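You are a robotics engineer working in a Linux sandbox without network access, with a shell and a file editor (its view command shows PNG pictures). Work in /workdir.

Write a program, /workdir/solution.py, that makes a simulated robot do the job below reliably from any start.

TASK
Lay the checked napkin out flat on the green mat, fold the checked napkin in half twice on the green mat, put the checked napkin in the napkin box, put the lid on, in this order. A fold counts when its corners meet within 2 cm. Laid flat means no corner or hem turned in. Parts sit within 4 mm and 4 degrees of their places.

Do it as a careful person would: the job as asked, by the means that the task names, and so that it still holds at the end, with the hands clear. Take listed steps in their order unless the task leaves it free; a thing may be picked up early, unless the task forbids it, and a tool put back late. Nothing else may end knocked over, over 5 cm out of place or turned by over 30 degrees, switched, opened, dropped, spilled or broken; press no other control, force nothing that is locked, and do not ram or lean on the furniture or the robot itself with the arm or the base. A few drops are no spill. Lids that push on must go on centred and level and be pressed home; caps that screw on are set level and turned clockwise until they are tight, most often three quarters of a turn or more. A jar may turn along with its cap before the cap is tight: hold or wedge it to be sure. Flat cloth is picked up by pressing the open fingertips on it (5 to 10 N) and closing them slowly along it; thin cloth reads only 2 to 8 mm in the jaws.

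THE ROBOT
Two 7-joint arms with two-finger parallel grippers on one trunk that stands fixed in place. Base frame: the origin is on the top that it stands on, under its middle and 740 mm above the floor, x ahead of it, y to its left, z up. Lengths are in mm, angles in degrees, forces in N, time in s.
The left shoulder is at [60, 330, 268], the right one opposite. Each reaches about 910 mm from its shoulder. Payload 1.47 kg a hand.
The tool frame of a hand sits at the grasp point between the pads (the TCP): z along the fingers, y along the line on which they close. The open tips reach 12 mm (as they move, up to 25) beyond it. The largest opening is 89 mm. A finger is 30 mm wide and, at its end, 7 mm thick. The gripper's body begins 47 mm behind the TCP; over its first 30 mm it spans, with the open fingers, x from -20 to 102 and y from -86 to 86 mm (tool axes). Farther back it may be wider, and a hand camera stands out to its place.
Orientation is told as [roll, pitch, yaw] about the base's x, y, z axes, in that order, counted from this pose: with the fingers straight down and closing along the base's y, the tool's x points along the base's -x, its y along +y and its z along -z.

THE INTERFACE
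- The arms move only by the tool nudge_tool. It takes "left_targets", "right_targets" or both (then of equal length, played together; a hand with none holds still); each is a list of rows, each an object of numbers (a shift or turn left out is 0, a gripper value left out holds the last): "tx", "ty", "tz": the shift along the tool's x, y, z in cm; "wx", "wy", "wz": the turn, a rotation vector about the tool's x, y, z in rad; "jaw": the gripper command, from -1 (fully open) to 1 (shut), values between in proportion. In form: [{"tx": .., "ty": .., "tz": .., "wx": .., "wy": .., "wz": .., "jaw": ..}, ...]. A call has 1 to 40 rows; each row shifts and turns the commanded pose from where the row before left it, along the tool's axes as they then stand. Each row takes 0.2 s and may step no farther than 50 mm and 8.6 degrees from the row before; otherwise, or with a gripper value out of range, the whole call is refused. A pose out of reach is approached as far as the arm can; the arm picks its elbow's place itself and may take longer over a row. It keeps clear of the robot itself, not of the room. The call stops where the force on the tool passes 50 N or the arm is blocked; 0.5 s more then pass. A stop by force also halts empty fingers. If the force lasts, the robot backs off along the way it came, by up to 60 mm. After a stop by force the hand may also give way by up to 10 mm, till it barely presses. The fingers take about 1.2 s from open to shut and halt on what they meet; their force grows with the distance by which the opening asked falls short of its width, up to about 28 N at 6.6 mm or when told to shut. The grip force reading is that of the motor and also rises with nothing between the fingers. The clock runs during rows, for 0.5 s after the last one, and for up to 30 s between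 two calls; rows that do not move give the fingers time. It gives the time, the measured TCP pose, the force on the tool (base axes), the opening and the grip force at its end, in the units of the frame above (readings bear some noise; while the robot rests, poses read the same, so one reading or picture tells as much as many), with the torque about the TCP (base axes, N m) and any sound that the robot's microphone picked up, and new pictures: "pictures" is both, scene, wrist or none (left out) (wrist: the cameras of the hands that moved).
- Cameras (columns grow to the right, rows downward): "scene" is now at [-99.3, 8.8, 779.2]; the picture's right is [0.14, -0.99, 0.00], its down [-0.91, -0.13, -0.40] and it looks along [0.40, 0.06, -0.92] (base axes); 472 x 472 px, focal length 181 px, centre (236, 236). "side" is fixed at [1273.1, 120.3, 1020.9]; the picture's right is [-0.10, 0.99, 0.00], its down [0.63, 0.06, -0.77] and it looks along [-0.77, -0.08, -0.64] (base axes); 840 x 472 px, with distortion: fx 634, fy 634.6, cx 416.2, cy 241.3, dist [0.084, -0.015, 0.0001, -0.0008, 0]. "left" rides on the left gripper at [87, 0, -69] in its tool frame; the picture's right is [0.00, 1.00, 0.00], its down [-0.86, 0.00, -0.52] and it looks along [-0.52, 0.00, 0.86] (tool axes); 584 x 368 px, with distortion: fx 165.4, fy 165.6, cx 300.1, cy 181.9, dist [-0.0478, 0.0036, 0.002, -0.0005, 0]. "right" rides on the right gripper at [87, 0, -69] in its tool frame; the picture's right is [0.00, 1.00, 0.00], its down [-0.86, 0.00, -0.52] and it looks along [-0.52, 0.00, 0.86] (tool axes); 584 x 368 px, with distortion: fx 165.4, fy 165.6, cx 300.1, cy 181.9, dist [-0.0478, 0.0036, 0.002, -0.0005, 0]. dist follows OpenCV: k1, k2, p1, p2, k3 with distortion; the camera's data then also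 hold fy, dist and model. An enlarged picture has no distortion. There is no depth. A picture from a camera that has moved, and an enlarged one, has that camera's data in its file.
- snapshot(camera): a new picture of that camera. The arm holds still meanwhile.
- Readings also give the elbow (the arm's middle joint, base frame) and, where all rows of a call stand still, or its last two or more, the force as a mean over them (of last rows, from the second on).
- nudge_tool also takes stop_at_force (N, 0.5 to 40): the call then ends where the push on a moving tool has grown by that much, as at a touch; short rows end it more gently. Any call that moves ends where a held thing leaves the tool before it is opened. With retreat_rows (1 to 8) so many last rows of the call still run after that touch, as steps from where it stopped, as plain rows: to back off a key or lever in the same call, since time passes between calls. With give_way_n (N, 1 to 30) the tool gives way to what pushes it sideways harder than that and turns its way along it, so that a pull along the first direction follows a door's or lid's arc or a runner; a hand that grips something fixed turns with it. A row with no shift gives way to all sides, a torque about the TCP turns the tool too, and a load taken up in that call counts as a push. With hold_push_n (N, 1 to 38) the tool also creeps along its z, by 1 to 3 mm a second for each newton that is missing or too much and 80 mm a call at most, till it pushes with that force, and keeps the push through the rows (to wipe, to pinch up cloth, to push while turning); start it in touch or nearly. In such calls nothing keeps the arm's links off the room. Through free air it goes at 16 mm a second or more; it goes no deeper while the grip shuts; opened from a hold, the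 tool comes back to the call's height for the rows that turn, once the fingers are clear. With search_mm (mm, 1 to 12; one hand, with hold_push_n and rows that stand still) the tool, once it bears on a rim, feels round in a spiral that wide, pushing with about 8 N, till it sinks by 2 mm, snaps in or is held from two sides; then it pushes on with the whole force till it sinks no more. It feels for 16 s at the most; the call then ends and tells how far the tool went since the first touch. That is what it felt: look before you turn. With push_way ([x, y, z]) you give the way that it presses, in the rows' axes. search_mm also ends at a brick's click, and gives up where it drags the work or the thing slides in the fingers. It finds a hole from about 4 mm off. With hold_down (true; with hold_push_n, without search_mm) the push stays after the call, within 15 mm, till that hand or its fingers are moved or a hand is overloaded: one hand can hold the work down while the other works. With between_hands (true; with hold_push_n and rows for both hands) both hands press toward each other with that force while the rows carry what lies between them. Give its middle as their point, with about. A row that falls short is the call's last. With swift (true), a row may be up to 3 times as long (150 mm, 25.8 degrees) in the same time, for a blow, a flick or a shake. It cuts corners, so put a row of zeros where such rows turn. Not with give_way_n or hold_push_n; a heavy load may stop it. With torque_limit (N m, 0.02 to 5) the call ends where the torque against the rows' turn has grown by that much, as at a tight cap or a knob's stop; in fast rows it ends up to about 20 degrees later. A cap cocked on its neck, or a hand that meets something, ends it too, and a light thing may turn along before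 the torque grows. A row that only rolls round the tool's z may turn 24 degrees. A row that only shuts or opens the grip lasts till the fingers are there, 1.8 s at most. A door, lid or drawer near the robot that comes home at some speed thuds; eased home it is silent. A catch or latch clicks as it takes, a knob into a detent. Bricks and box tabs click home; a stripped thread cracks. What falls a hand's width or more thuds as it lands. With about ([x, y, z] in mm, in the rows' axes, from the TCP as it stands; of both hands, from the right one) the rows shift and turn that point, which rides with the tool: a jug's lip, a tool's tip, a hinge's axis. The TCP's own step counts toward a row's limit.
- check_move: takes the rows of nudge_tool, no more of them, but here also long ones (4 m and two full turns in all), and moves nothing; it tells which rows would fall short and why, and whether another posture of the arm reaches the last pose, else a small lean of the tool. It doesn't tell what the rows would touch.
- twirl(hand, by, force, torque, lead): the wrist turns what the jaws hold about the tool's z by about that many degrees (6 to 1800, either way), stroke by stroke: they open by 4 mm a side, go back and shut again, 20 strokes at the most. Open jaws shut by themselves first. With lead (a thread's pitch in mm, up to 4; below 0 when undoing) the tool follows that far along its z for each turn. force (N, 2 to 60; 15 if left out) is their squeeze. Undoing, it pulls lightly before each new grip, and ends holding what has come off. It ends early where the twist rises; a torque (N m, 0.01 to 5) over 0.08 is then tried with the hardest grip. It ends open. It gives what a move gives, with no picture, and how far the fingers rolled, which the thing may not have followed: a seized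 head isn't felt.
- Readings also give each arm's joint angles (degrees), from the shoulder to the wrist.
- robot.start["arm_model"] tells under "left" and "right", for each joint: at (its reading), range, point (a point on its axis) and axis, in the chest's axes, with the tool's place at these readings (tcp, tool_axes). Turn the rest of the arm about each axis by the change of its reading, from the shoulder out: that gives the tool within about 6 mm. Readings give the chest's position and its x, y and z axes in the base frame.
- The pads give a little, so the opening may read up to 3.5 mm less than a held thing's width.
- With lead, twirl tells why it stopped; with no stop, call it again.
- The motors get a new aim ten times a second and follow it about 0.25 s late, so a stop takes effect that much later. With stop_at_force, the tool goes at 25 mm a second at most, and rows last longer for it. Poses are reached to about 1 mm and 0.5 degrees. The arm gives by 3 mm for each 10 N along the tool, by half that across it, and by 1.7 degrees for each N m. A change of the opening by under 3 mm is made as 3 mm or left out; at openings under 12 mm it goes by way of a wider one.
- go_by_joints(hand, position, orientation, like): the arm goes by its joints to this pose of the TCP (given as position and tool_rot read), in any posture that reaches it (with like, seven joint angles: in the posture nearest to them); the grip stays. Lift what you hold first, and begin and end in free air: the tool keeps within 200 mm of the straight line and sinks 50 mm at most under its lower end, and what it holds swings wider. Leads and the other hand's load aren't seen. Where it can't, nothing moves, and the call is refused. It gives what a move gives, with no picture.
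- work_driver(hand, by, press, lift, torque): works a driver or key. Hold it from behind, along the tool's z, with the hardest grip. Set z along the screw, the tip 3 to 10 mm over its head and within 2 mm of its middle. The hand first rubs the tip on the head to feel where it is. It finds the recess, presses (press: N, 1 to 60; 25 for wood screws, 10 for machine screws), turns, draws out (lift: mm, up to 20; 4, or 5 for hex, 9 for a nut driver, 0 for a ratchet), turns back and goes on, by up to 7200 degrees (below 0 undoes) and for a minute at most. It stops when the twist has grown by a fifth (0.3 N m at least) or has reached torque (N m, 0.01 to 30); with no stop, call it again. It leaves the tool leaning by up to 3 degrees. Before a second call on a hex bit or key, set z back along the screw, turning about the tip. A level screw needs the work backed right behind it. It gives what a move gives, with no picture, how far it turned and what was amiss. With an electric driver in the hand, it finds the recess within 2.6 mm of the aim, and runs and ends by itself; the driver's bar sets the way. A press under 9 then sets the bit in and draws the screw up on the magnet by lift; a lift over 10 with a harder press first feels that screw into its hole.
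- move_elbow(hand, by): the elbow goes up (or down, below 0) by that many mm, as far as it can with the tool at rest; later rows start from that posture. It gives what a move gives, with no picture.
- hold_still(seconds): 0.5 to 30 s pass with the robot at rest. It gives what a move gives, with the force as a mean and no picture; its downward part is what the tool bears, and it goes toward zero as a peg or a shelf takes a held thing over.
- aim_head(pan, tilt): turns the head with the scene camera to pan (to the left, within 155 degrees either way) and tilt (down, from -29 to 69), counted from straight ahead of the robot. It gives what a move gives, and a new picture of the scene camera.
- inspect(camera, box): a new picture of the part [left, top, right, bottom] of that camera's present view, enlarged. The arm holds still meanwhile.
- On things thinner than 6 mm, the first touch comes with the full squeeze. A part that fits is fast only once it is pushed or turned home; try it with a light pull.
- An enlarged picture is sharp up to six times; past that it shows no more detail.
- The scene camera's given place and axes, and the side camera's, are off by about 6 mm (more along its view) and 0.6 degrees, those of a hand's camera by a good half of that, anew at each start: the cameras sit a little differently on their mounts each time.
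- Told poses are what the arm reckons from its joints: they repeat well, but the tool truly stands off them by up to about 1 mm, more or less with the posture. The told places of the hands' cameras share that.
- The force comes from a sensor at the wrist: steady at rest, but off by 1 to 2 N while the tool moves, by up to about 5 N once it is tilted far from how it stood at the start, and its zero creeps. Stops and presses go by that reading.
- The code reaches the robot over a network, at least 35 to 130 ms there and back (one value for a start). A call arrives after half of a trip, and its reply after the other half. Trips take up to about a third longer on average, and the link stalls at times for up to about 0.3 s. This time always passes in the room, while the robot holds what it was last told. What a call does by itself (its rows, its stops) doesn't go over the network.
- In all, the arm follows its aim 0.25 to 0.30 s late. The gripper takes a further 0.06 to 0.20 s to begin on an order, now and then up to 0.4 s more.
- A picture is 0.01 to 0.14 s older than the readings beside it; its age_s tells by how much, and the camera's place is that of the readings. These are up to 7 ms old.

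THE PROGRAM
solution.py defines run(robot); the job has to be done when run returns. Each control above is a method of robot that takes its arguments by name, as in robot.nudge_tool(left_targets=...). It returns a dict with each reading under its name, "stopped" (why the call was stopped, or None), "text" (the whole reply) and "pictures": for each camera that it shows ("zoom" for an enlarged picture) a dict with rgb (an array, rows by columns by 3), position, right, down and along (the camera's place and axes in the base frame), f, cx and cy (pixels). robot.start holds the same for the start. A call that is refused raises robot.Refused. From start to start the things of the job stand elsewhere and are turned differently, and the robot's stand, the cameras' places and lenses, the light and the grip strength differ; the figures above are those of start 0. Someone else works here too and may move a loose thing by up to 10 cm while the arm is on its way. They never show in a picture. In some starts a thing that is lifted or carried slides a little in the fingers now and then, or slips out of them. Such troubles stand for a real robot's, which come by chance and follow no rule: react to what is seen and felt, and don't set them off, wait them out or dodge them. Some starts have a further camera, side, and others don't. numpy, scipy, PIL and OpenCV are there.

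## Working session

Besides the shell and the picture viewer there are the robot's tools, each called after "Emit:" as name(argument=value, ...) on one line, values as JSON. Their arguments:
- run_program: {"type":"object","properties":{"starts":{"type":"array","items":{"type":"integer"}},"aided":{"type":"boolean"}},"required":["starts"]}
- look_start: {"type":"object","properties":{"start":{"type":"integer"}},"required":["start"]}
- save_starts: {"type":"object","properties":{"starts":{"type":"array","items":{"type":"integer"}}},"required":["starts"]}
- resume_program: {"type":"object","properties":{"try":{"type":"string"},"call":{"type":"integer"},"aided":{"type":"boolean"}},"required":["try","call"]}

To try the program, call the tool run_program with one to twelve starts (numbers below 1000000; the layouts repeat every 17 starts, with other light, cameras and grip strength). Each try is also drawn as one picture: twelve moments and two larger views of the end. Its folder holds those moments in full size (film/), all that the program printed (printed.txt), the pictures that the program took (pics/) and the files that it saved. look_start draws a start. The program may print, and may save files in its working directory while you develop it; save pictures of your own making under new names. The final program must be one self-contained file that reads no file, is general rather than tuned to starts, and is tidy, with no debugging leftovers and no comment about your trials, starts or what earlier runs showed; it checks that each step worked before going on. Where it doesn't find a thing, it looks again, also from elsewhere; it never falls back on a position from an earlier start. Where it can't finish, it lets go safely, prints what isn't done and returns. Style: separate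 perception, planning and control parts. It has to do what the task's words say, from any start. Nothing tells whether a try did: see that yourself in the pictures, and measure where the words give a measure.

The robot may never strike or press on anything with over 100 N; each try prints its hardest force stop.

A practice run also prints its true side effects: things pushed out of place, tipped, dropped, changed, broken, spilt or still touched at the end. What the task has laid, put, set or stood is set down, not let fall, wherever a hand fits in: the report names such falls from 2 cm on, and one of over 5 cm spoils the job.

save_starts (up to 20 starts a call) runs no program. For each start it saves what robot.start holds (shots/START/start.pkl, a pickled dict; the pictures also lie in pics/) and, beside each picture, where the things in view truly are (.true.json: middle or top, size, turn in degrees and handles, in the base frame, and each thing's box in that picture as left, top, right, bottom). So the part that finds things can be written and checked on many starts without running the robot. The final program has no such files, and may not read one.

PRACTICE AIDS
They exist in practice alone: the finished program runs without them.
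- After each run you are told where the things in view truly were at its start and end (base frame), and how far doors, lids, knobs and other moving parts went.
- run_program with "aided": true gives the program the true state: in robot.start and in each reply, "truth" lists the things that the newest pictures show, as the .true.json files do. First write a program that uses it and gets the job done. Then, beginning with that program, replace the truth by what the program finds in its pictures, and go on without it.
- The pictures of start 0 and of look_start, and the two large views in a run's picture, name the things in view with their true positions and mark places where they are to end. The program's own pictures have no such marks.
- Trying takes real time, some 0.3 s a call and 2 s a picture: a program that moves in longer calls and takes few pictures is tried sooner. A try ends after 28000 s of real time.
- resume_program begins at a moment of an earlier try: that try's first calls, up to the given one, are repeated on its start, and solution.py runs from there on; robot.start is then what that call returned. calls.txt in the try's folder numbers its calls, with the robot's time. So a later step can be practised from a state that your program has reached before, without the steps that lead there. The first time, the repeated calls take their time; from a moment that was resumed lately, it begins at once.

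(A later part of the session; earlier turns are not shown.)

View /workdir/v/m.png

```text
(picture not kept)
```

```bash
cd /workdir && python3 - <<'EOF'
import cv2,glob,numpy as np
fs=sorted(glob.glob('runs/078_start8/peek_*'))
ims=[]
for f in fs[:4]:
    im=cv2.imread(f); H,W=im.shape[:2]
    c=im[int(H*.35):,int(W*.27):int(W*.73)] if 'open' in f else im[int(H*.35):,int(W*.38):int(W*.62)]
    c=cv2.resize(c,(int(620*c.shape[1]/c.shape[0]),620),interpolation=cv2.INTER_CUBIC); c=(255*(c/255.)**0.5).astype(np.uint8)
    ims.append(c)
cv2.imwrite('v/m.png',np.hstack(ims))
EOF
grep -nE "nudge|INFO" runs/078_start8/log.txt | sed -n 2,16p | cut -c1-260
```

```text
8:[163 9s c282.4] nudge 13  l:[355.8  63.4 110.1] [ -0.1   0.  -90.3] F[0.4, -0.4, -0.3] M[0.03, 0.08, -0.01] o30.4 g0 j[52, 6, 128] r:[356.3 -62.8 110. ] [-0.1 -0.2 89.9] F[0.7, -0.3, -0.2] M[0.03, 0.11, 0.0] o29.6 g0 j[138, -4, 135]
13:[165 14s c284.9] nudge 5  l:[356.   63.3  20.6] [  0.   -0.1 -90. ] F[0.4, -0.2, -0.2] M[0.05, 0.07, -0.01] o72.0 g0 j[44, -24, 150]
14:[166 18s c285.9] nudge 2 {'hold_push_n': 8} l:[357.3  62.4  19. ] [ -0.1  -0.1 -90.1] F[-1.4, 1.3, 12.5] M[0.19, 0.3, -0.01] o73.9 g5 j[43, -25, 150]
15:[167 22s c287.1] nudge 3  r:[356.6 -61.1  27.1] [ 0.4  0.2 89.8] F[0.3, -0.3, -0.3] M[0.03, 0.04, 0.0] o29.6 g0 j[146, 16, 121]
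16:[168 26s c288.1] nudge 2 {'hold_push_n': 5.0} r:[357.4 -60.8  26.3] [ 0.2 -0.1 89.9] F[-0.8, -1.3, 9.2] M[0.01, 0.08, 0.01] o30.0 g1 j[146, 16, 120]
17:[169 47s c293.7] nudge 1 {'hold_push_n': 5.0} r:[357.6 -60.3  26.2] [ 0.2 -0.2 90. ] F[0.0, -0.7, 7.1] M[0.04, 0.11, 0.01] o2.1 g5 j[146, 17, 120]
18:[170 52s c294.5] nudge 1  r:[356.  -61.2  37.7] [ 0.3  0.  89.9] F[0.6, 0.4, 0.1] M[0.04, 0.07, 0.01] o2.1 g5 j[144, 14, 122]
19:[171 57s c295.5] nudge 2  r:[356.8 -68.7  52.3] [ 0.2 -0.1 90. ] F[0.8, 2.7, -0.7] M[0.07, 0.07, 0.0] o2.1 g6 j[141, 9, 125]
22:[173 120s c311.0] nudge 15 {'hold_push_n': 8} l:[356.9  61.3  26.4] [  0.   -0.2 -90.1] F[-1.5, -1.2, 9.6] M[0.08, 0.11, -0.02] o6.1 g5 j[44, -22, 148]
23:  NOTE INFO sweep 72.0 0 [('left', 6.1, 9.6)]
27:[175 141s c316.1] nudge 13 {'hold_push_n': 8} l:[356.5  61.6  18.6] [ -0.2  -0.3 -90. ] F[-0.5, -0.4, 7.5] M[0.13, 0.17, -0.04] o75.2 g3 j[42, -24, 149]
28:  NOTE INFO sweep 10 74.0 [('left', 75.2, 7.5)]
29:[176 149s c317.2] nudge 1  l:[355.6  66.   32.9] [  0.    0.2 -89.8] F[0.5, -0.5, -0.4] M[0.05, 0.1, -0.01] o73.5 g0 j[45, -19, 146]
31:[177 153s c318.6] nudge 4  l:[356.1  63.9  16.5] [  0.    0.2 -89.9] F[0.3, -0.3, 0.1] M[0.03, 0.03, -0.02] o84.0 g0 j[41, -25, 150]
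32:[178 157s c319.6] nudge 2 {'hold_push_n': 8} l:[357.4  62.8  15.2] [  0.    0.1 -89.9] F[-0.8, 1.7, 10.8] M[0.04, 0.23, -0.02] o86.1 g5 j[41, -25, 151]
```

View /workdir/v/m.png

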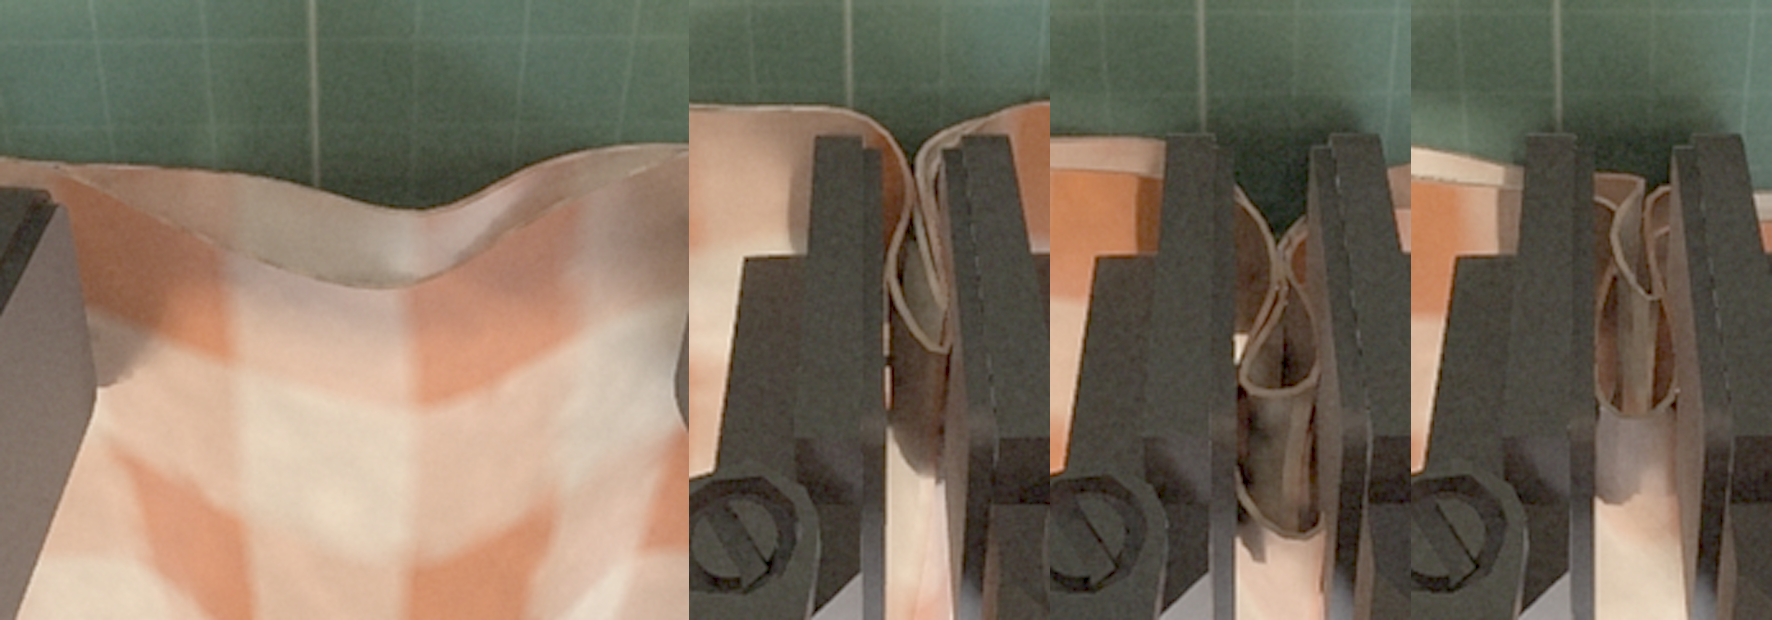

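```bash
cd /workdir; ls; wc -l src/*.py; cat src/e_job.py
```

```text
dev
pics
runs
shots
solution.py
src
src_022
src_033
src_056
src_066
src_068
src_071
start0
v
  108 src/a_base.py
  491 src/b_see.py
  677 src/c_plan.py
  241 src/d_control.py
  446 src/e_job.py
 1963 total


# ======================================================================================
# The job
# ======================================================================================

OWN_HAND = {'box': 'left', 'lid': 'right'}
STEPS = ('lay the napkin flat', 'fold it in half', 'fold it in half again', 'put it in the box', 'put the lid on')
VARIANT = 1
HEAD_TURNS = ((0, 58), (25, 55), (-25, 55), (0, 40))


class Job:
    def __init__(self, robot):
        self.arms = Arms(robot)
        self.eyes = Eyes(self.arms)
        self.mat = None
        self.blocks = {}
        self.homes = {}
        self.clutter = []
        self.history = []
        self.done = 0

    # ----- looking --------------------------------------------------------------------

    def search(self, find):
        """What a finder makes of the head camera's pictures, tried with the head turned several ways."""
        self.arms.travel({})
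        for pan, tilt in HEAD_TURNS:
            found = find(self.eyes.turn_head(pan, tilt))
            if found is not None:
                return found
        found = find(self.view_from('right', survey_pose(np.array([420., -60.]))))
        if found is None:
            raise GiveUp('something that the job needs is not to be seen')
        return found

    def view_from(self, hand, pose):
        self.arms.travel({hand: pose})
        return self.eyes.snapshot(hand)

    def picture_of(self, block, hand, view):
        return self.eyes.close_up(hand, replace(block, side=block.side + 50).vertices(), view).picture

    def locate(self, name, hand, yaw=None):
        """Measures the box or the lid from straight above, following it if it has been moved."""
        for attempt in range(5):
            block = self.blocks[name]
            view = self.view_from(hand, hover_pose(hand, block.centre, 230, yaw))
            rough = find_blocks(view).get(name)
            fitted = rough and fit_block([self.picture_of(rough, hand, view)], rough, self.eyes.mounts[hand])
            if fitted:
                found = fitted[0]
            else:
                found = rough or self.search(lambda seen: find_blocks(seen).get(name))
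            self.blocks[name] = replace(found, yaw=block.yaw + wrap(found.yaw - block.yaw, 90))
            DEV.note('locate', name, bool(fitted), self.blocks[name])
            if fitted and length(found.centre - block.centre) < 40:
                return self.blocks[name]
        raise Setback(f'the {name} could not be measured')

    def calibrate(self, name):
        """Finds how a hand's camera sits on its mount, from views of a block at several turns and heights."""
        hand = OWN_HAND[name]
        for attempt in range(3):
            block = self.locate(name, hand)
            middle = easy_yaw(hand, block.centre)
            poses = [hover_pose(hand, block.centre + shift, z, middle + turn) for shift, z, turn in
                     (((50, 0), 340, 75), ((0, 0), 190, 75), ((0, 0), 190, -75), ((-40, 0), 340, -75))]
            pictures = [self.picture_of(block, hand, self.view_from(hand, pose)) for pose in poses]
            fitted = fit_block(pictures, replace(block, side=(BOX if name == 'box' else LID).side),
                               self.eyes.mounts[hand], calibrate=True, reaches=(12, 6, 3, 3))
            DEV.note('calibrate', name, fitted)
            if fitted and length(fitted[0].centre - block.centre) < 12:
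                self.blocks[name], self.eyes.mounts[hand] = fitted
                return

    def survey(self):
        """Looks at the napkin from above, once nothing else is in the way; beside the mat if it is not on it."""
        for shift in ((0, 0), (-30, -120), (-30, 100)):
            pose = survey_pose(work_centre(self.mat) + shift)
            view = self.view_from('right', pose)
            for name, block in intruders(find_blocks(view), self.blocks, self.mat).items():
                DEV.note('MOVED', name, block)
                self.blocks[name] = block
                self.park(name)
                view = self.view_from('right', pose)
            cloth = self.cloth_within('right', self.mat.low - 30, self.mat.high + 30, view)
            if cloth:
                return cloth
        box = self.blocks['box'].centre
        view = self.view_from('left', hover_pose('left', box - [60, 80], 370))
        cloth = self.cloth_within('left', np.array([150, box[1] - 330]), box + 250, view)
        if not cloth:
            raise GiveUp('the napkin is not to be seen')
        return cloth

    def cloth_within(self, hand, low, high, view=None, least=0.1):
        rim = at_height(list(itertools.product(*zip(low, high))), 0)
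        cloth = find_cloth(self.eyes.close_up(hand, rim, view), self.mat, window=(low, high))
        DEV.show(cloth) if cloth else None
        return cloth if cloth and cloth.share > least else None

    # ----- box and lid ----------------------------------------------------------------

    def take(self, name, hand, grip):
        opening = 26 if name == 'box' else 72
        self.arms.travel({hand: raised(grip)}, opening)
        self.arms.move([{hand: shifted(grip, z=32 if name == 'box' else 20)}])
        self.arms.move([{hand: grip}], step=5, stop_at_force=8)
        self.arms.wait([hand], opening=0)
        if not self.arms.holds(hand) or (self.arms.opening(hand) > 30) != (name == 'lid'):
            raise Setback(f'the grip on the {name} failed')

    def release(self, hand):
        self.arms.wait([hand], opening=min(self.arms.opening(hand) + 24, WIDE_OPEN), may_stop=True)
        self.arms.move([{hand: raised(self.arms.aim[hand])}], step=25, may_stop=True)

    def set_down(self, hand):
        """Lowers the box or the lid, if a hand still holds it, until it stands, and lets go."""
        self.arms.wait([hand], 3, may_stop=True)
        pose = self.arms.aim[hand]
        if self.arms.holds(hand) and self.arms.squeezes(hand):
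            self.arms.move([{hand: pose_at(pose, 38, pose[3])}], step=3, may_stop=True, stop_at_force=3)
        self.release(hand)

    def way_to(self, name, hand, goal, cloth=None, obstacles=()):
        """The poses of a hand that carries the box or the lid to a goal; None if there are none."""
        others = [block.corners() for other, block in self.blocks.items() if other != name]
        route = plan_route(self.blocks[name], goal, [*others, *self.clutter, *obstacles], self.mat)
        return route and plan_carry(name, self.blocks[name], route, hand, cloth)

    def carry(self, name, hand, goals, cloth=None, obstacles=()):
        """Brings the box or the lid, just clear of the table, to the first goal within reach, and sees it there."""
        goal = next((goal for goal in goals if self.way_to(name, hand, goal, cloth, obstacles)), None)
        if goal is None:
            raise Setback(f'there is no place for the {name}')
        for attempt in range(6):
            try:
                block = self.locate(name, hand)
                if length(block.centre - goal.centre) < 12 and abs(block.yaw - goal.yaw) < 5:
                    return
                poses = self.way_to(name, hand, goal, cloth, obstacles) or self.way_to(name, hand, goal, cloth)
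                if not poses:
                    raise GiveUp(f'there is no way to carry the {name}')
                self.take(name, hand, poses[0])
                self.homes.setdefault(name, block)
                try:
                    self.arms.move([{hand: shifted(pose, z=8)} for pose in poses], step=30)
                    self.arms.move([{hand: poses[-1]}], step=3, may_stop=True, stop_at_force=3)
                finally:
                    self.blocks[name] = carried(block, poses[0], self.arms.aim[hand])
                self.release(hand)
            except Setback as setback:
                DEV.note('SETBACK', setback)
                self.set_down(hand)
        raise GiveUp(f'the {name} could not be moved')

    def park(self, name, cloth=None):
        """Puts the box or the lid on a free place beside the work."""
        self.carry(name, OWN_HAND[name], parking_places(name, self.blocks[name], self.mat, self.clutter), cloth)

    def clear_mat(self):
        self.mat = self.search(find_mat)
        for name in OWN_HAND:
            self.blocks[name] = self.search(lambda view: find_blocks(view).get(name))
        for name in OWN_HAND:
            self.calibrate(name)
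        overview = self.view_from('right', survey_pose(work_centre(self.mat)))
        self.mat = find_mat(overview) or self.mat
        DEV.note('mat', self.mat)
        for name, hand in OWN_HAND.items():
            around = self.view_from(hand, hover_pose(hand, self.blocks[name].centre, 340))
            self.clutter += find_clutter(around, self.mat, self.blocks[name])
            DEV.note('clutter', [c.tolist() for c in self.clutter])
            self.park(name, find_cloth(overview, self.mat))

    # ----- laying flat ----------------------------------------------------------------

    def let_go(self):
        """Lowers whatever cloth the hands still hold onto the mat, opens them and lifts them clear."""
        arms, anyway = self.arms, dict(may_stop=True, guarded=False)
        holding = [hand for hand in HANDS if arms.opening(hand) < 12 and arms.holds(hand) and arms.aim[hand][2] > 45]
        empty = [hand for hand in HANDS if hand not in holding]
        if empty:
            arms.wait(empty, 2, max(30, *map(arms.opening, empty)), **anyway)
            arms.move([{hand: raised(arms.aim[hand]) for hand in empty}], **anyway)
        if holding:
            if empty:
                arms.move(plan_travel(arms.aim, {**arms.aim, empty[0]: REST[empty[0]]}), **anyway)
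            middle = np.mean([arms.aim[hand][:2] for hand in holding], 0)
            shift = np.clip(middle, work_centre(self.mat) - 70, work_centre(self.mat) + 70) - middle
            over = arms.stance(holding, shift)
            arms.move([over, {hand: pose_at(pose, TIP + 12, pose[3]) for hand, pose in over.items()}], step=25, **anyway)
            arms.wait(holding, 2, 30, **anyway)
            arms.move([{hand: raised(arms.aim[hand]) for hand in holding}], **anyway)

    def approach(self, lays, opening=None):
        """Brings the hands over the grasp of the first of the lays that the robot can carry out."""
        for lay in itertools.islice(lays, 12):
            start = lay.grasp.start
            try:
                self.arms.travel(lifted(start, FREE_HEIGHT - TIP), opening or PINCH_OPENINGS[lay.hold.kind])
            except Setback as setback:
                DEV.note('SETBACK approach', setback)
                continue
            if self.arms.reaches([start] + lay.lift() + lay.stances()):
                DEV.plan(lay)
                return lay
        raise Setback('the napkin is out of reach')

    def lay_out(self, lay):
        """Lifts the napkin by a hold, draws it taut between the hands and trails it out on the mat."""
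        arms, hands = self.arms, lay.grasp.yaws
        arms.pinch(lay.grasp.start, lay.hold.kind)
        arms.move(lay.lift())
        gap = arms.stretch(lay.hold.width - 2 * INSET + 14) if len(hands) == 2 else arms.wait(hands, 3)
        DEV.note('gap', lay.grasp.gap, '->', gap)
        arms.move(lay.stances(gap), step=32)
        if lay.hold.kind == 'hem':
            arms.let_fall_outward(hands, -lay.course)
        else:
            arms.move([arms.stance(hands)] * 3 + [arms.stance(hands, z=40)], PINCH_OPENINGS[lay.hold.kind], step=15)
        self.history.append(lay)

    def lay_flat(self):
        """Unfolds the napkin until it lies flat on the mat, and gives it as it then lies."""
        touches = setbacks = 0
        for attempt in range(30):
            try:
                cloth = self.survey()
                DEV.stage(self, 'unfold')
                if is_spread(cloth):
                    DEV.note('spread', unevenness(cloth))
                    for grasp in plan_ironing(cloth, self.history[-1] if self.history else None):
                        self.arms.iron(grasp)
                    cloth = self.survey()
                flaw = unevenness(cloth)
                if flaw <= max(touches - 2, 0) and self.mat.margin(outer_square(cloth)) > 0:
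                    return cloth
                touches += flaw < 30
                holds = unfolding_holds(cloth, self.blocks, self.history)
                self.lay_out(self.approach(plan_unfolding(holds[setbacks % len(holds):], self.mat)))
                setbacks = 0
            except Setback as setback:
                DEV.note('SETBACK', setback)
                setbacks += 1
                self.let_go()
        raise GiveUp('the napkin would not lie flat')

    # ----- folding --------------------------------------------------------------------

    def hang_and_lay(self, lay):
        """Lifts the napkin until both halves hang, trails it onto the mat and looks at it."""
        self.arms.move(lay.lift(), step=25)
        self.arms.wait(HANDS, 3)
        DEV.corners(self, lay, 'hang')
        self.arms.move(lay.stances(), step=24)
        DEV.corners(self, lay, 'landed')
        self.arms.let_fall_outward(HANDS, -lay.course)
        return self.survey()

    def fold_once(self, cloth):
        """Gives the folded napkin and the way from its hems to its crease."""
        lay = self.approach(first_folds(cloth, self.mat, self.blocks))
        DEV.corners(self, lay, 'before')
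        self.arms.pinch(lay.grasp.start, 'middle')
        DEV.corners(self, lay, 'pinched')
        cloth = self.hang_and_lay(lay)
        DEV.corners(self, lay, 'end')
        DEV.stage(self, 'folded once', lay.course)
        if not is_folded(cloth, 1):
            raise Setback('the first fold is askew')
        return cloth, lay.course

    def raise_ridge(self, grasp):
        """Takes the folded napkin across its middle, with both layers at the hems.

        At the crease a pinch will do, since the layers are tied there. At the hems wide open fingers
        sweep both up; if a wad wedges them, they sweep the cloth flat again and try another opening.
        """
        arms, (leader, at_crease), (follower, at_hems) = self.arms, *grasp.start.items()
        if VARIANT == 1:
            arms.bear_on({follower: at_hems}, GATHER)
            arms.pinch({leader: at_crease}, 'middle')
            arms.move([{leader: shifted(at_crease, 8 * unit(at_crease[:2] - at_hems[:2]), 28)}], step=10, may_stop=True)
            hands = [follower]
        else:
            arms.bear_on(grasp.start, GATHER)
            hands = HANDS
        DEV.shot(arms, follower, 'open')
        for opening, other in zip((GATHER, 84, 60, 78), (84, 60, 78, None)):
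            arms.sweep(hands, opening, 0)
            hands = [follower]
            DEV.shot(arms, follower, 'swept')
            DEV.rel(grasp, 'swept')
            if not (other and arms.wedged(follower)):
                break
            arms.sweep([follower], 10, opening + 2)
            arms.move([{follower: shifted(at_hems, z=9)}], may_stop=True)
            arms.bear_on({follower: at_hems}, other)
        arms.move([lifted(grasp.start, 45)], step=12, may_stop=True)
        if not all(map(arms.holds, HANDS)):
            raise Setback('the fingers are empty')

    def fold_again(self, cloth, toward_crease):
        lay = self.approach(second_folds(cloth, toward_crease, self.mat, self.blocks))
        DEV.corners(self, lay, 'before')
        self.raise_ridge(lay.grasp)
        DEV.corners(self, lay, 'pinched')
        cloth = self.hang_and_lay(lay)
        DEV.corners(self, lay, 'end')
        DEV.stage(self, 'folded twice', lay.course)
        if not is_folded(cloth, 2):
            raise Setback('the second fold is askew')
        return cloth, lay.course

    # ----- packing --------------------------------------------------------------------

    def reach_for_crease(self, cloth, toward_crease):
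        """Sets the box ahead of the crease and brings a hand over that; gives the grasp and the way into the box."""
        for attempt in range(3):
            places = packing_places(crease_hold(cloth, toward_crease), self.blocks['box'])
            self.carry('box', 'left', places, cloth, [outer_square(cloth)])
            cloth = self.survey()
            hold, box = crease_hold(cloth, toward_crease), self.blocks['box']
            if length(packing_places(hold, box)[0].centre - box.centre) > 18:
                continue
            for grasp in packing_grasps(hold, box):
                self.arms.travel(lifted(grasp.start, 130), BITE + 10)
                seen = find_blocks(self.eyes.snapshot(*grasp.yaws)).get('box')
                DEV.note('box seen', seen, box)
                if seen and length(seen.centre - box.centre) > 20 and attempt < 2:
                    break
                path = packing_path(grasp, box)
                if self.arms.reaches([grasp.start] + path[:-2]):
                    return grasp, path
        raise Setback('the napkin cannot be drawn into the box')

    def pack(self, cloth, toward_crease):
        """Draws the folded napkin by its crease into the box."""
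        grasp, path = self.reach_for_crease(cloth, toward_crease)
        DEV.corners(self, DEV.lay(grasp), 'before')
        self.arms.scoop(grasp)
        DEV.shot(self.arms, *grasp.yaws, 'scooped', (150, 70, 450, 290))
        self.arms.move(path, step=14, may_stop=True)
        DEV.shot(self.arms, *grasp.yaws, 'dragged', (110, 50, 490, 310))
        self.arms.wait(grasp.yaws, 3, 22, may_stop=True)
        self.arms.move([self.arms.stance(grasp.yaws, 18 * grasp.hold.inward, 70)], step=15, may_stop=True)
        box = self.locate('box', 'left')
        view = self.view_from('right', survey_pose(np.maximum(box.centre, [260, -np.inf]), 300))
        cloth = find_packed_cloth(self.eyes.close_up('right', replace(box, side=box.side + 50).vertices(), view), box)
        DEV.stage(self, 'packed')
        DEV.show(cloth) if cloth else None
        DEV.corners(self, DEV.lay(grasp), 'end')
        if not (cloth and lies_in_box(cloth, box) and is_folded(cloth, 2)):
            raise Setback('the napkin does not lie folded in the box')

    def fold_and_pack(self):
        for attempt in range(4):
            try:
                if self.done == 3:
                    self.park('box')
                self.done = 0
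                cloth = self.lay_flat()
                self.done, self.history = 1, []
                cloth, toward_crease = self.fold_once(cloth)
                self.done = 2
                cloth, toward_crease = self.fold_again(cloth, toward_crease)
                self.done = 3
                self.pack(cloth, toward_crease)
                self.done = 4
                return
            except Setback as setback:
                DEV.note('SETBACK round', setback)
                self.let_go()
        raise GiveUp('the napkin would not stay as it was laid')

    # ----- closing the box ------------------------------------------------------------

    def lid_in_hand(self, hand, lid, grip):
        """Measures where the lid hangs in the fingers."""
        pose = self.arms.measured(hand)
        rise = pose[2] - grip[2]
        expected = replace(carried(lid, grip, pose), foot=rise, top=LID.top + rise)
        fitted = fit_block([self.eyes.snapshot(hand).picture], expected, self.eyes.mounts[hand], reaches=(14, 6, 3))
        DEV.note('in hand', expected.centre, expected.yaw, fitted and (fitted[0].centre, fitted[0].yaw))
        return fitted[0] if fitted else expected

    def put_lid_on(self, hand):
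        """Tells whether the lid went home; if it did not, it is put back on the table."""
        arms, box, lid = self.arms, self.locate('box', hand), self.locate('lid', hand)
        plan = plan_capping(lid, box, hand)
        if plan is None:
            raise Setback('the lid is out of reach')
        grip, seat = plan
        self.take('lid', hand, grip)
        route = [{hand: shifted(riding_pose(grip, lid, place), z=z)} for place, z in plan_lid_route(lid, seat, box, self.clutter, self.mat)]
        try:
            arms.move(route + route[-1:], step=25)
        finally:
            self.blocks['lid'] = carried(lid, grip, arms.aim[hand])
        over = riding_pose(arms.measured(hand), self.lid_in_hand(hand, lid, grip), seat)
        arms.move([{hand: over}])
        arms.move([{hand: pose_at(over, grip[2] + 15, over[3])}], step=3, may_stop=True, stop_at_force=6)
        for force in (8, 18):
            arms.wait([hand], 5, hold_push_n=force)
            DEV.note('skirt', arms.measured(hand)[2] - grip[2])
        seated = arms.measured(hand)[2] - grip[2] < 25
        if not seated:
            arms.move([{hand: over}] + route[::-1], step=25)
            arms.move([{hand: grip}], step=3, may_stop=True, stop_at_force=3)
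            self.blocks['lid'] = lid
        self.release(hand)
        return seated

    def close_box(self):
        """Brings the box back to where it stood and puts the lid on, handing the lid over if need be."""
        self.carry('box', 'left', [self.homes.get('box', self.blocks['box'])])
        DEV.stage(self, 'box home')
        for attempt in range(7):
            hand = next((h for h in HANDS[::-1] if plan_capping(self.blocks['lid'], self.blocks['box'], h)), None)
            try:
                if hand is None:
                    self.carry('lid', 'right', relay_places(self.blocks['lid'], self.blocks['box'], self.mat))
                elif self.put_lid_on(hand):
                    self.done = 5
                    return
            except Setback as setback:
                DEV.note('SETBACK lid', setback)
                self.set_down(hand or 'right')
        raise GiveUp('the lid would not go on')


def run(robot):
    job = Job(robot)
    try:
        job.clear_mat()
        job.fold_and_pack()
        job.close_box()
        job.arms.travel({})
    except (Setback, GiveUp) as reason:
        DEV.note('TROUBLE', reason)
        job.let_go()
        if job.done < len(STEPS):
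            print(f'Not done: {", ".join(STEPS[job.done:])}; {reason}.')
```

```bash
cd /workdir; cat src/d_control.py; cat dev/x47.py; cat dev/x54.py
```

```text
# ======================================================================================
# Control
# ======================================================================================

WIDE_OPEN = 89.
PINCH_OPENINGS = {'hem': 26., 'loose': 32., 'tip': 30., 'heap': 44., 'middle': 30.}
COMPLIANCE = np.array([0.15, 0.15, 0.3])    # how far the arm gives for each newton


class Arms:
    """Moves the hands along stances and keeps track of their commanded poses."""

    def __init__(self, robot):
        self.robot = robot
        self.readings = dict(robot.start)
        self.aim = {hand: self.measured(hand) for hand in HANDS}

    def call(self, control, **arguments):
        try:
            reply = getattr(self.robot, control)(**arguments)
        except self.robot.Refused as refusal:
            raise Setback(f'{control} was refused: {refusal}')
        self.readings.update(reply)
        return reply

    def measured(self, hand):
        turn = Rotation.from_euler('xyz', self.readings[f'{hand}_tool_rot'], degrees=True)
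        axis = turn.apply(UP)
        lean = unit(np.cross(UP, axis)) * np.degrees(np.arccos(np.clip(axis[2], -1, 1)))
        yaw = (Rotation.from_rotvec(lean, degrees=True).inv() * turn).as_rotvec(degrees=True)[2]
        position = self.readings[f'{hand}_position']
        wound = self.readings[f'{hand}_joint angles'][6] * (1 if hand == 'left' else -1)
        expected = easy_yaw(hand, position) + wound
        return pose_at(position, position[2], expected + wrap(yaw - expected), lean)

    def opening(self, hand):
        return self.readings[f'{hand}_opening']

    def push(self, hand):
        return self.readings[f'{hand}_force'][2]

    def holds(self, hand):
        return self.opening(hand) > 0.5

    def squeezes(self, hand):
        return self.readings[f'{hand}_gripper_force'] > 10

    def stance(self, hands, xy=(0., 0.), z=0.):
        return {hand: shifted(self.aim[hand], xy, z) for hand in hands}

    def rows(self, stances, openings, step, turn):
        """The stances, each with its opening, and as many between them as keep the steps and turns small."""
        rows, last = [], self.aim
        for stance, jaws in zip(stances, openings):
            change = {hand: pose - last[hand] for hand, pose in stance.items()}
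            count = int(max(max(length(c[:3]) / step, length(c[3:]) / turn) for c in change.values())) + 1
            rows += [({hand: last[hand] + change[hand] * (k + 1) / count for hand in stance}, jaws)
                     for k in range(count)]
            last = stance
        return rows

    def targets(self, rows):
        """The rows as the robot takes them."""
        targets, last = {f'{hand}_targets': [] for hand in rows[0][0]}, self.aim
        for stance, jaws in rows:
            for hand, pose in stance.items():
                axes = tool_axes(last[hand])
                shift = axes.T @ (pose - last[hand])[:3] / 10
                turn = Rotation.from_matrix(axes.T @ tool_axes(pose)).as_rotvec()
                row = dict(zip(('tx', 'ty', 'tz', 'wx', 'wy', 'wz'), map(float, [*shift, *turn])))
                if jaws is not None:
                    row['jaw'] = float(np.clip(1 - 2 * jaws / WIDE_OPEN, -1, 1))
                targets[f'{hand}_targets'].append(row)
            last = stance
        return targets

    def reaches(self, stances):
        """Whether the robot finds the stances within reach from where the hands are."""
        rows = self.rows(stances, [None] * len(stances), step=400, turn=90)
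        return 'fall short' not in self.call('check_move', **self.targets(rows))['text']

    def move(self, stances, opening=None, step=40., may_stop=False, guarded=True, **options):
        """Moves through the stances; `opening` is one for all of them or a list. Tells whether it was stopped."""
        rows = self.rows(stances, opening if isinstance(opening, list) else [opening] * len(stances), step, 8.4)
        if guarded and min(pair_slack({**self.aim, **stance}) for stance, _ in rows) < min(pair_slack(self.aim), 0) - 12:
            raise Setback('the hands would come too close to each other')
        for first in range(0, len(rows), 40):
            stopped = self.send(rows[first:first + 40], options)
            if stopped and not may_stop:
                raise Setback(stopped)
            if stopped:
                return True
        return False

    def send(self, rows, options):
        stopped = self.call('nudge_tool', **self.targets(rows), **options)['stopped']
        for hand, aim in rows[-1][0].items():
            pose = self.measured(hand)
            pose[:3] -= COMPLIANCE * self.readings[f'{hand}_force']
            error = pose - aim
            if 'hold_push_n' not in options and (length(error[:3]) > 15 or length(error[3:]) > 6):
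                stopped = stopped or f'the {hand} hand fell short of its aim'
            self.aim[hand] = aim + error * (1 if stopped else np.array([1, 1, 1, 0.3, 0.3, 0.3]))
        return stopped

    def wait(self, hands, rows=1, opening=None, **options):
        self.move([self.stance(hands)] * rows, opening, **options)

    def travel(self, goal, opening=WIDE_OPEN):
        """Takes empty hands through free air; a hand with no goal goes out of the way."""
        def go():
            stances = plan_travel(self.aim, {**REST, **goal})
            self.move(stances, [None] + [opening] * (len(stances) - 1), step=49)

        try:
            go()
        except Setback:
            self.move([{hand: raised(pose) for hand, pose in self.aim.items()}], may_stop=True, guarded=False)
            for hand in HANDS * 2:
                self.move(swing(self.aim, {**self.aim, hand: REST[hand]}), step=49, may_stop=True, guarded=False)
            go()

    def press(self, stance, force):
        """Lets the fingers bear on the cloth, and tells how far each hand has gone from the stance's height."""
        for _ in range(4):
            self.wait(stance, 2, hold_push_n=force)
            if all(self.push(hand) > 0.5 * force for hand in stance):
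                break
        return {hand: self.aim[hand][2] - pose[2] for hand, pose in stance.items()}

    def pinch(self, stance, kind):
        """Presses the open fingers onto the cloth and shuts them; this takes the top layer alone."""
        opening = PINCH_OPENINGS[kind]
        for height in (18, 7) if kind == 'heap' else ():
            self.move([lifted(stance, 60), lifted(stance, height)], opening, step=20)
            self.wait(stance, opening=0)
            self.move([self.stance(stance, z=14)], may_stop=True)
            if all(map(self.holds, stance)):
                return
        for wider in (0, 8, 16):
            self.move([lifted(stance, 14), lifted(stance, 2.5)], opening + wider)
            self.press(stance, 5 + wider / 5)
            self.wait(stance, opening=0, hold_push_n=5 + wider / 5)
            self.move([self.stance(stance, z=14)], may_stop=True)
            stance = {hand: pose for hand, pose in stance.items() if not self.holds(hand)}
            if not stance:
                return
        raise Setback('the fingers are empty')

    def wedged(self, hand):
        """Whether a wad keeps the fingers from closing on the other layers."""
        return self.opening(hand) > 5.5

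    def bear_on(self, stance, opening):
        """Lowers wide open fingers onto the cloth and presses them on it."""
        self.move([lifted(stance, 9)] * 3 + [lifted(stance, finger_reach(opening) - TIP + 2.5)], opening)
        self.press(stance, 8)

    def sweep(self, hands, start, end):
        """Takes the pressing fingers slowly from one opening to another; from far apart they move all layers."""
        openings = [*np.linspace(start, end, int(abs(start - end) / 6) + 1)[1:], end, end, end]
        if self.move([self.stance(hands)] * len(openings), openings, hold_push_n=8, may_stop=True):
            self.wait(hands, 4, end, may_stop=True)
        DEV.note('INFO sweep', start, end, [(hand, self.opening(hand), self.push(hand)) for hand in hands])

    def scoop(self, grasp):
        """Pins the cloth with the inner finger while the outer one pushes its edge up; this takes all layers.

        Where the edge wedges the fingers, the inner one draws the top layer back a little and they shut again.
        """
        def close(steps):
            self.move([lifted(grasp.moved(drawn * grasp.hold.inward).pinning(max(opening, 4), SCOOP_LEAN), sink)
                       for opening, drawn in steps], [float(opening) for opening, _ in steps], may_stop=True)
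            DEV.note('INFO scoop', self.opening(hand), self.push(hand))

        (hand,), widest = grasp.yaws, grasp.hold.depth + 10
        start = grasp.pinning(widest, SCOOP_LEAN)
        self.move([lifted(start, 40), lifted(start, 6)], widest, step=25)
        sink = self.press(start, 5)[hand]
        close([(opening, 0) for opening in [*np.repeat(np.arange(widest, 11, -5), 2), *[0] * 8]])
        for before, drawn in ((0, 7), (7, 13)):
            if self.wedged(hand):
                close([(20, before)] * 3 + [(20, drawn)] * 2 + [(14, drawn)] * 2 + [(0, drawn)] * 7)
        self.move([self.stance(start, z=16)], may_stop=True)
        if not self.holds(hand):
            raise Setback('the fingers are empty')

    def stretch(self, widest):
        """Parts the hands until the cloth between them is taut, and tells how far apart they may be."""
        apart = self.aim['left'][:2] - self.aim['right'][:2]
        half = unit(apart) * max(widest - length(apart), 0) / 2
        self.move([{'left': shifted(self.aim['left'], half), 'right': shifted(self.aim['right'], -half)}],
                  step=3.5, may_stop=True, stop_at_force=2.5)
        if not all(map(self.holds, HANDS)):
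            raise Setback('the cloth has slipped from the fingers')
        return length(self.aim['left'][:2] - self.aim['right'][:2]) - 6

    def iron(self, grasp):
        """Pins the cloth with the inner fingers while the outer ones stroke it flat, out past its hem."""
        openings = [*np.linspace(12, STROKE, 11), STROKE]
        start, *_ = stances = [grasp.pinning(opening) for opening in openings]
        self.travel(lifted(start, FREE_HEIGHT - TIP), openings[0])
        self.move([lifted(start, 16), lifted(start, 2.5)])
        sink = self.press(start, 8)
        self.move([{hand: shifted(pose, z=sink[hand]) for hand, pose in stance.items()} for stance in stances], openings)
        self.move([self.stance(start, z=30)])

    def let_fall_outward(self, hands, inward):
        """Opens the hands by their outer fingers alone, so that the held edge falls outward, and rises."""
        openings = [12., 20., 28., 28.]
        self.move([self.stance(hands, -inward * o / 2) for o in openings] + [self.stance(hands, -36 * inward, 34)],
                  openings + [None], step=15)


class Eyes:
    """Takes pictures, and keeps what it has learnt about the mounts of the hands' cameras."""

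    def __init__(self, arms):
        self.arms = arms
        self.mounts = {camera: np.zeros(6) for camera in (*HANDS, 'scene')}

    def snapshot(self, camera):
        return View(self.arms.call('snapshot', camera=camera)['pictures'][camera], self.mounts[camera])

    def close_up(self, camera, points, view=None):
        """An enlarged view that shows the points, as far as the camera's present view has them."""
        view = view or self.snapshot(camera)
        pixels = view.project(points)
        pixels = pixels[np.isfinite(pixels).all(1)]
        size = view.picture['rgb'].shape[1::-1]
        low = np.clip(pixels.min(0, initial=1e4), 0, size)
        high = np.clip(pixels.max(0, initial=-1e4), 0, size)
        if min(high - low) < 12:
            return view
        reply = self.arms.call('inspect', camera=camera, box=[int(v) for v in (*low, *high)])
        return View(reply['pictures']['zoom'], self.mounts[camera])

    def turn_head(self, pan, tilt):
        return View(self.arms.call('aim_head', pan=pan, tilt=tilt)['pictures']['scene'])

MAXCLOCK=340
_if=is_folded
def spread(n):
    C=np.array(DEV.truth['checked napkin']['own_corners'],float); D=np.linalg.norm(C[:,None]-C,axis=-1); return np.sort(D[np.triu_indices(4,1)])[1 if n==1 else 5]
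def is_folded(cloth,times):
    DEV.note('INFO is_folded',_if(cloth,times)); return True
def experiment(robot):
    job=Job(robot); job.clear_mat()
    try: cloth=job.lay_flat()
    except GiveUp:
        cloth=job.survey()
        if cloth.share<0.88: return
    DEV.stage(job,'flat')
    cloth,toward=job.fold_once(cloth); cloth,toward=job.fold_again(cloth,toward)
    if spread(2)>70: return
    job.pack(cloth,toward)

_if=is_folded
def is_folded(c,n): DEV.note('INFO is_folded',_if(c,n)); return True
def experiment(robot):
    job=Job(robot); DEV.restore(job,'039_start8'); job.clutter=[]
    cloth=job.survey()
    cloth,toward=job.fold_again(cloth,job.extra)
    job.pack(cloth,toward)
```

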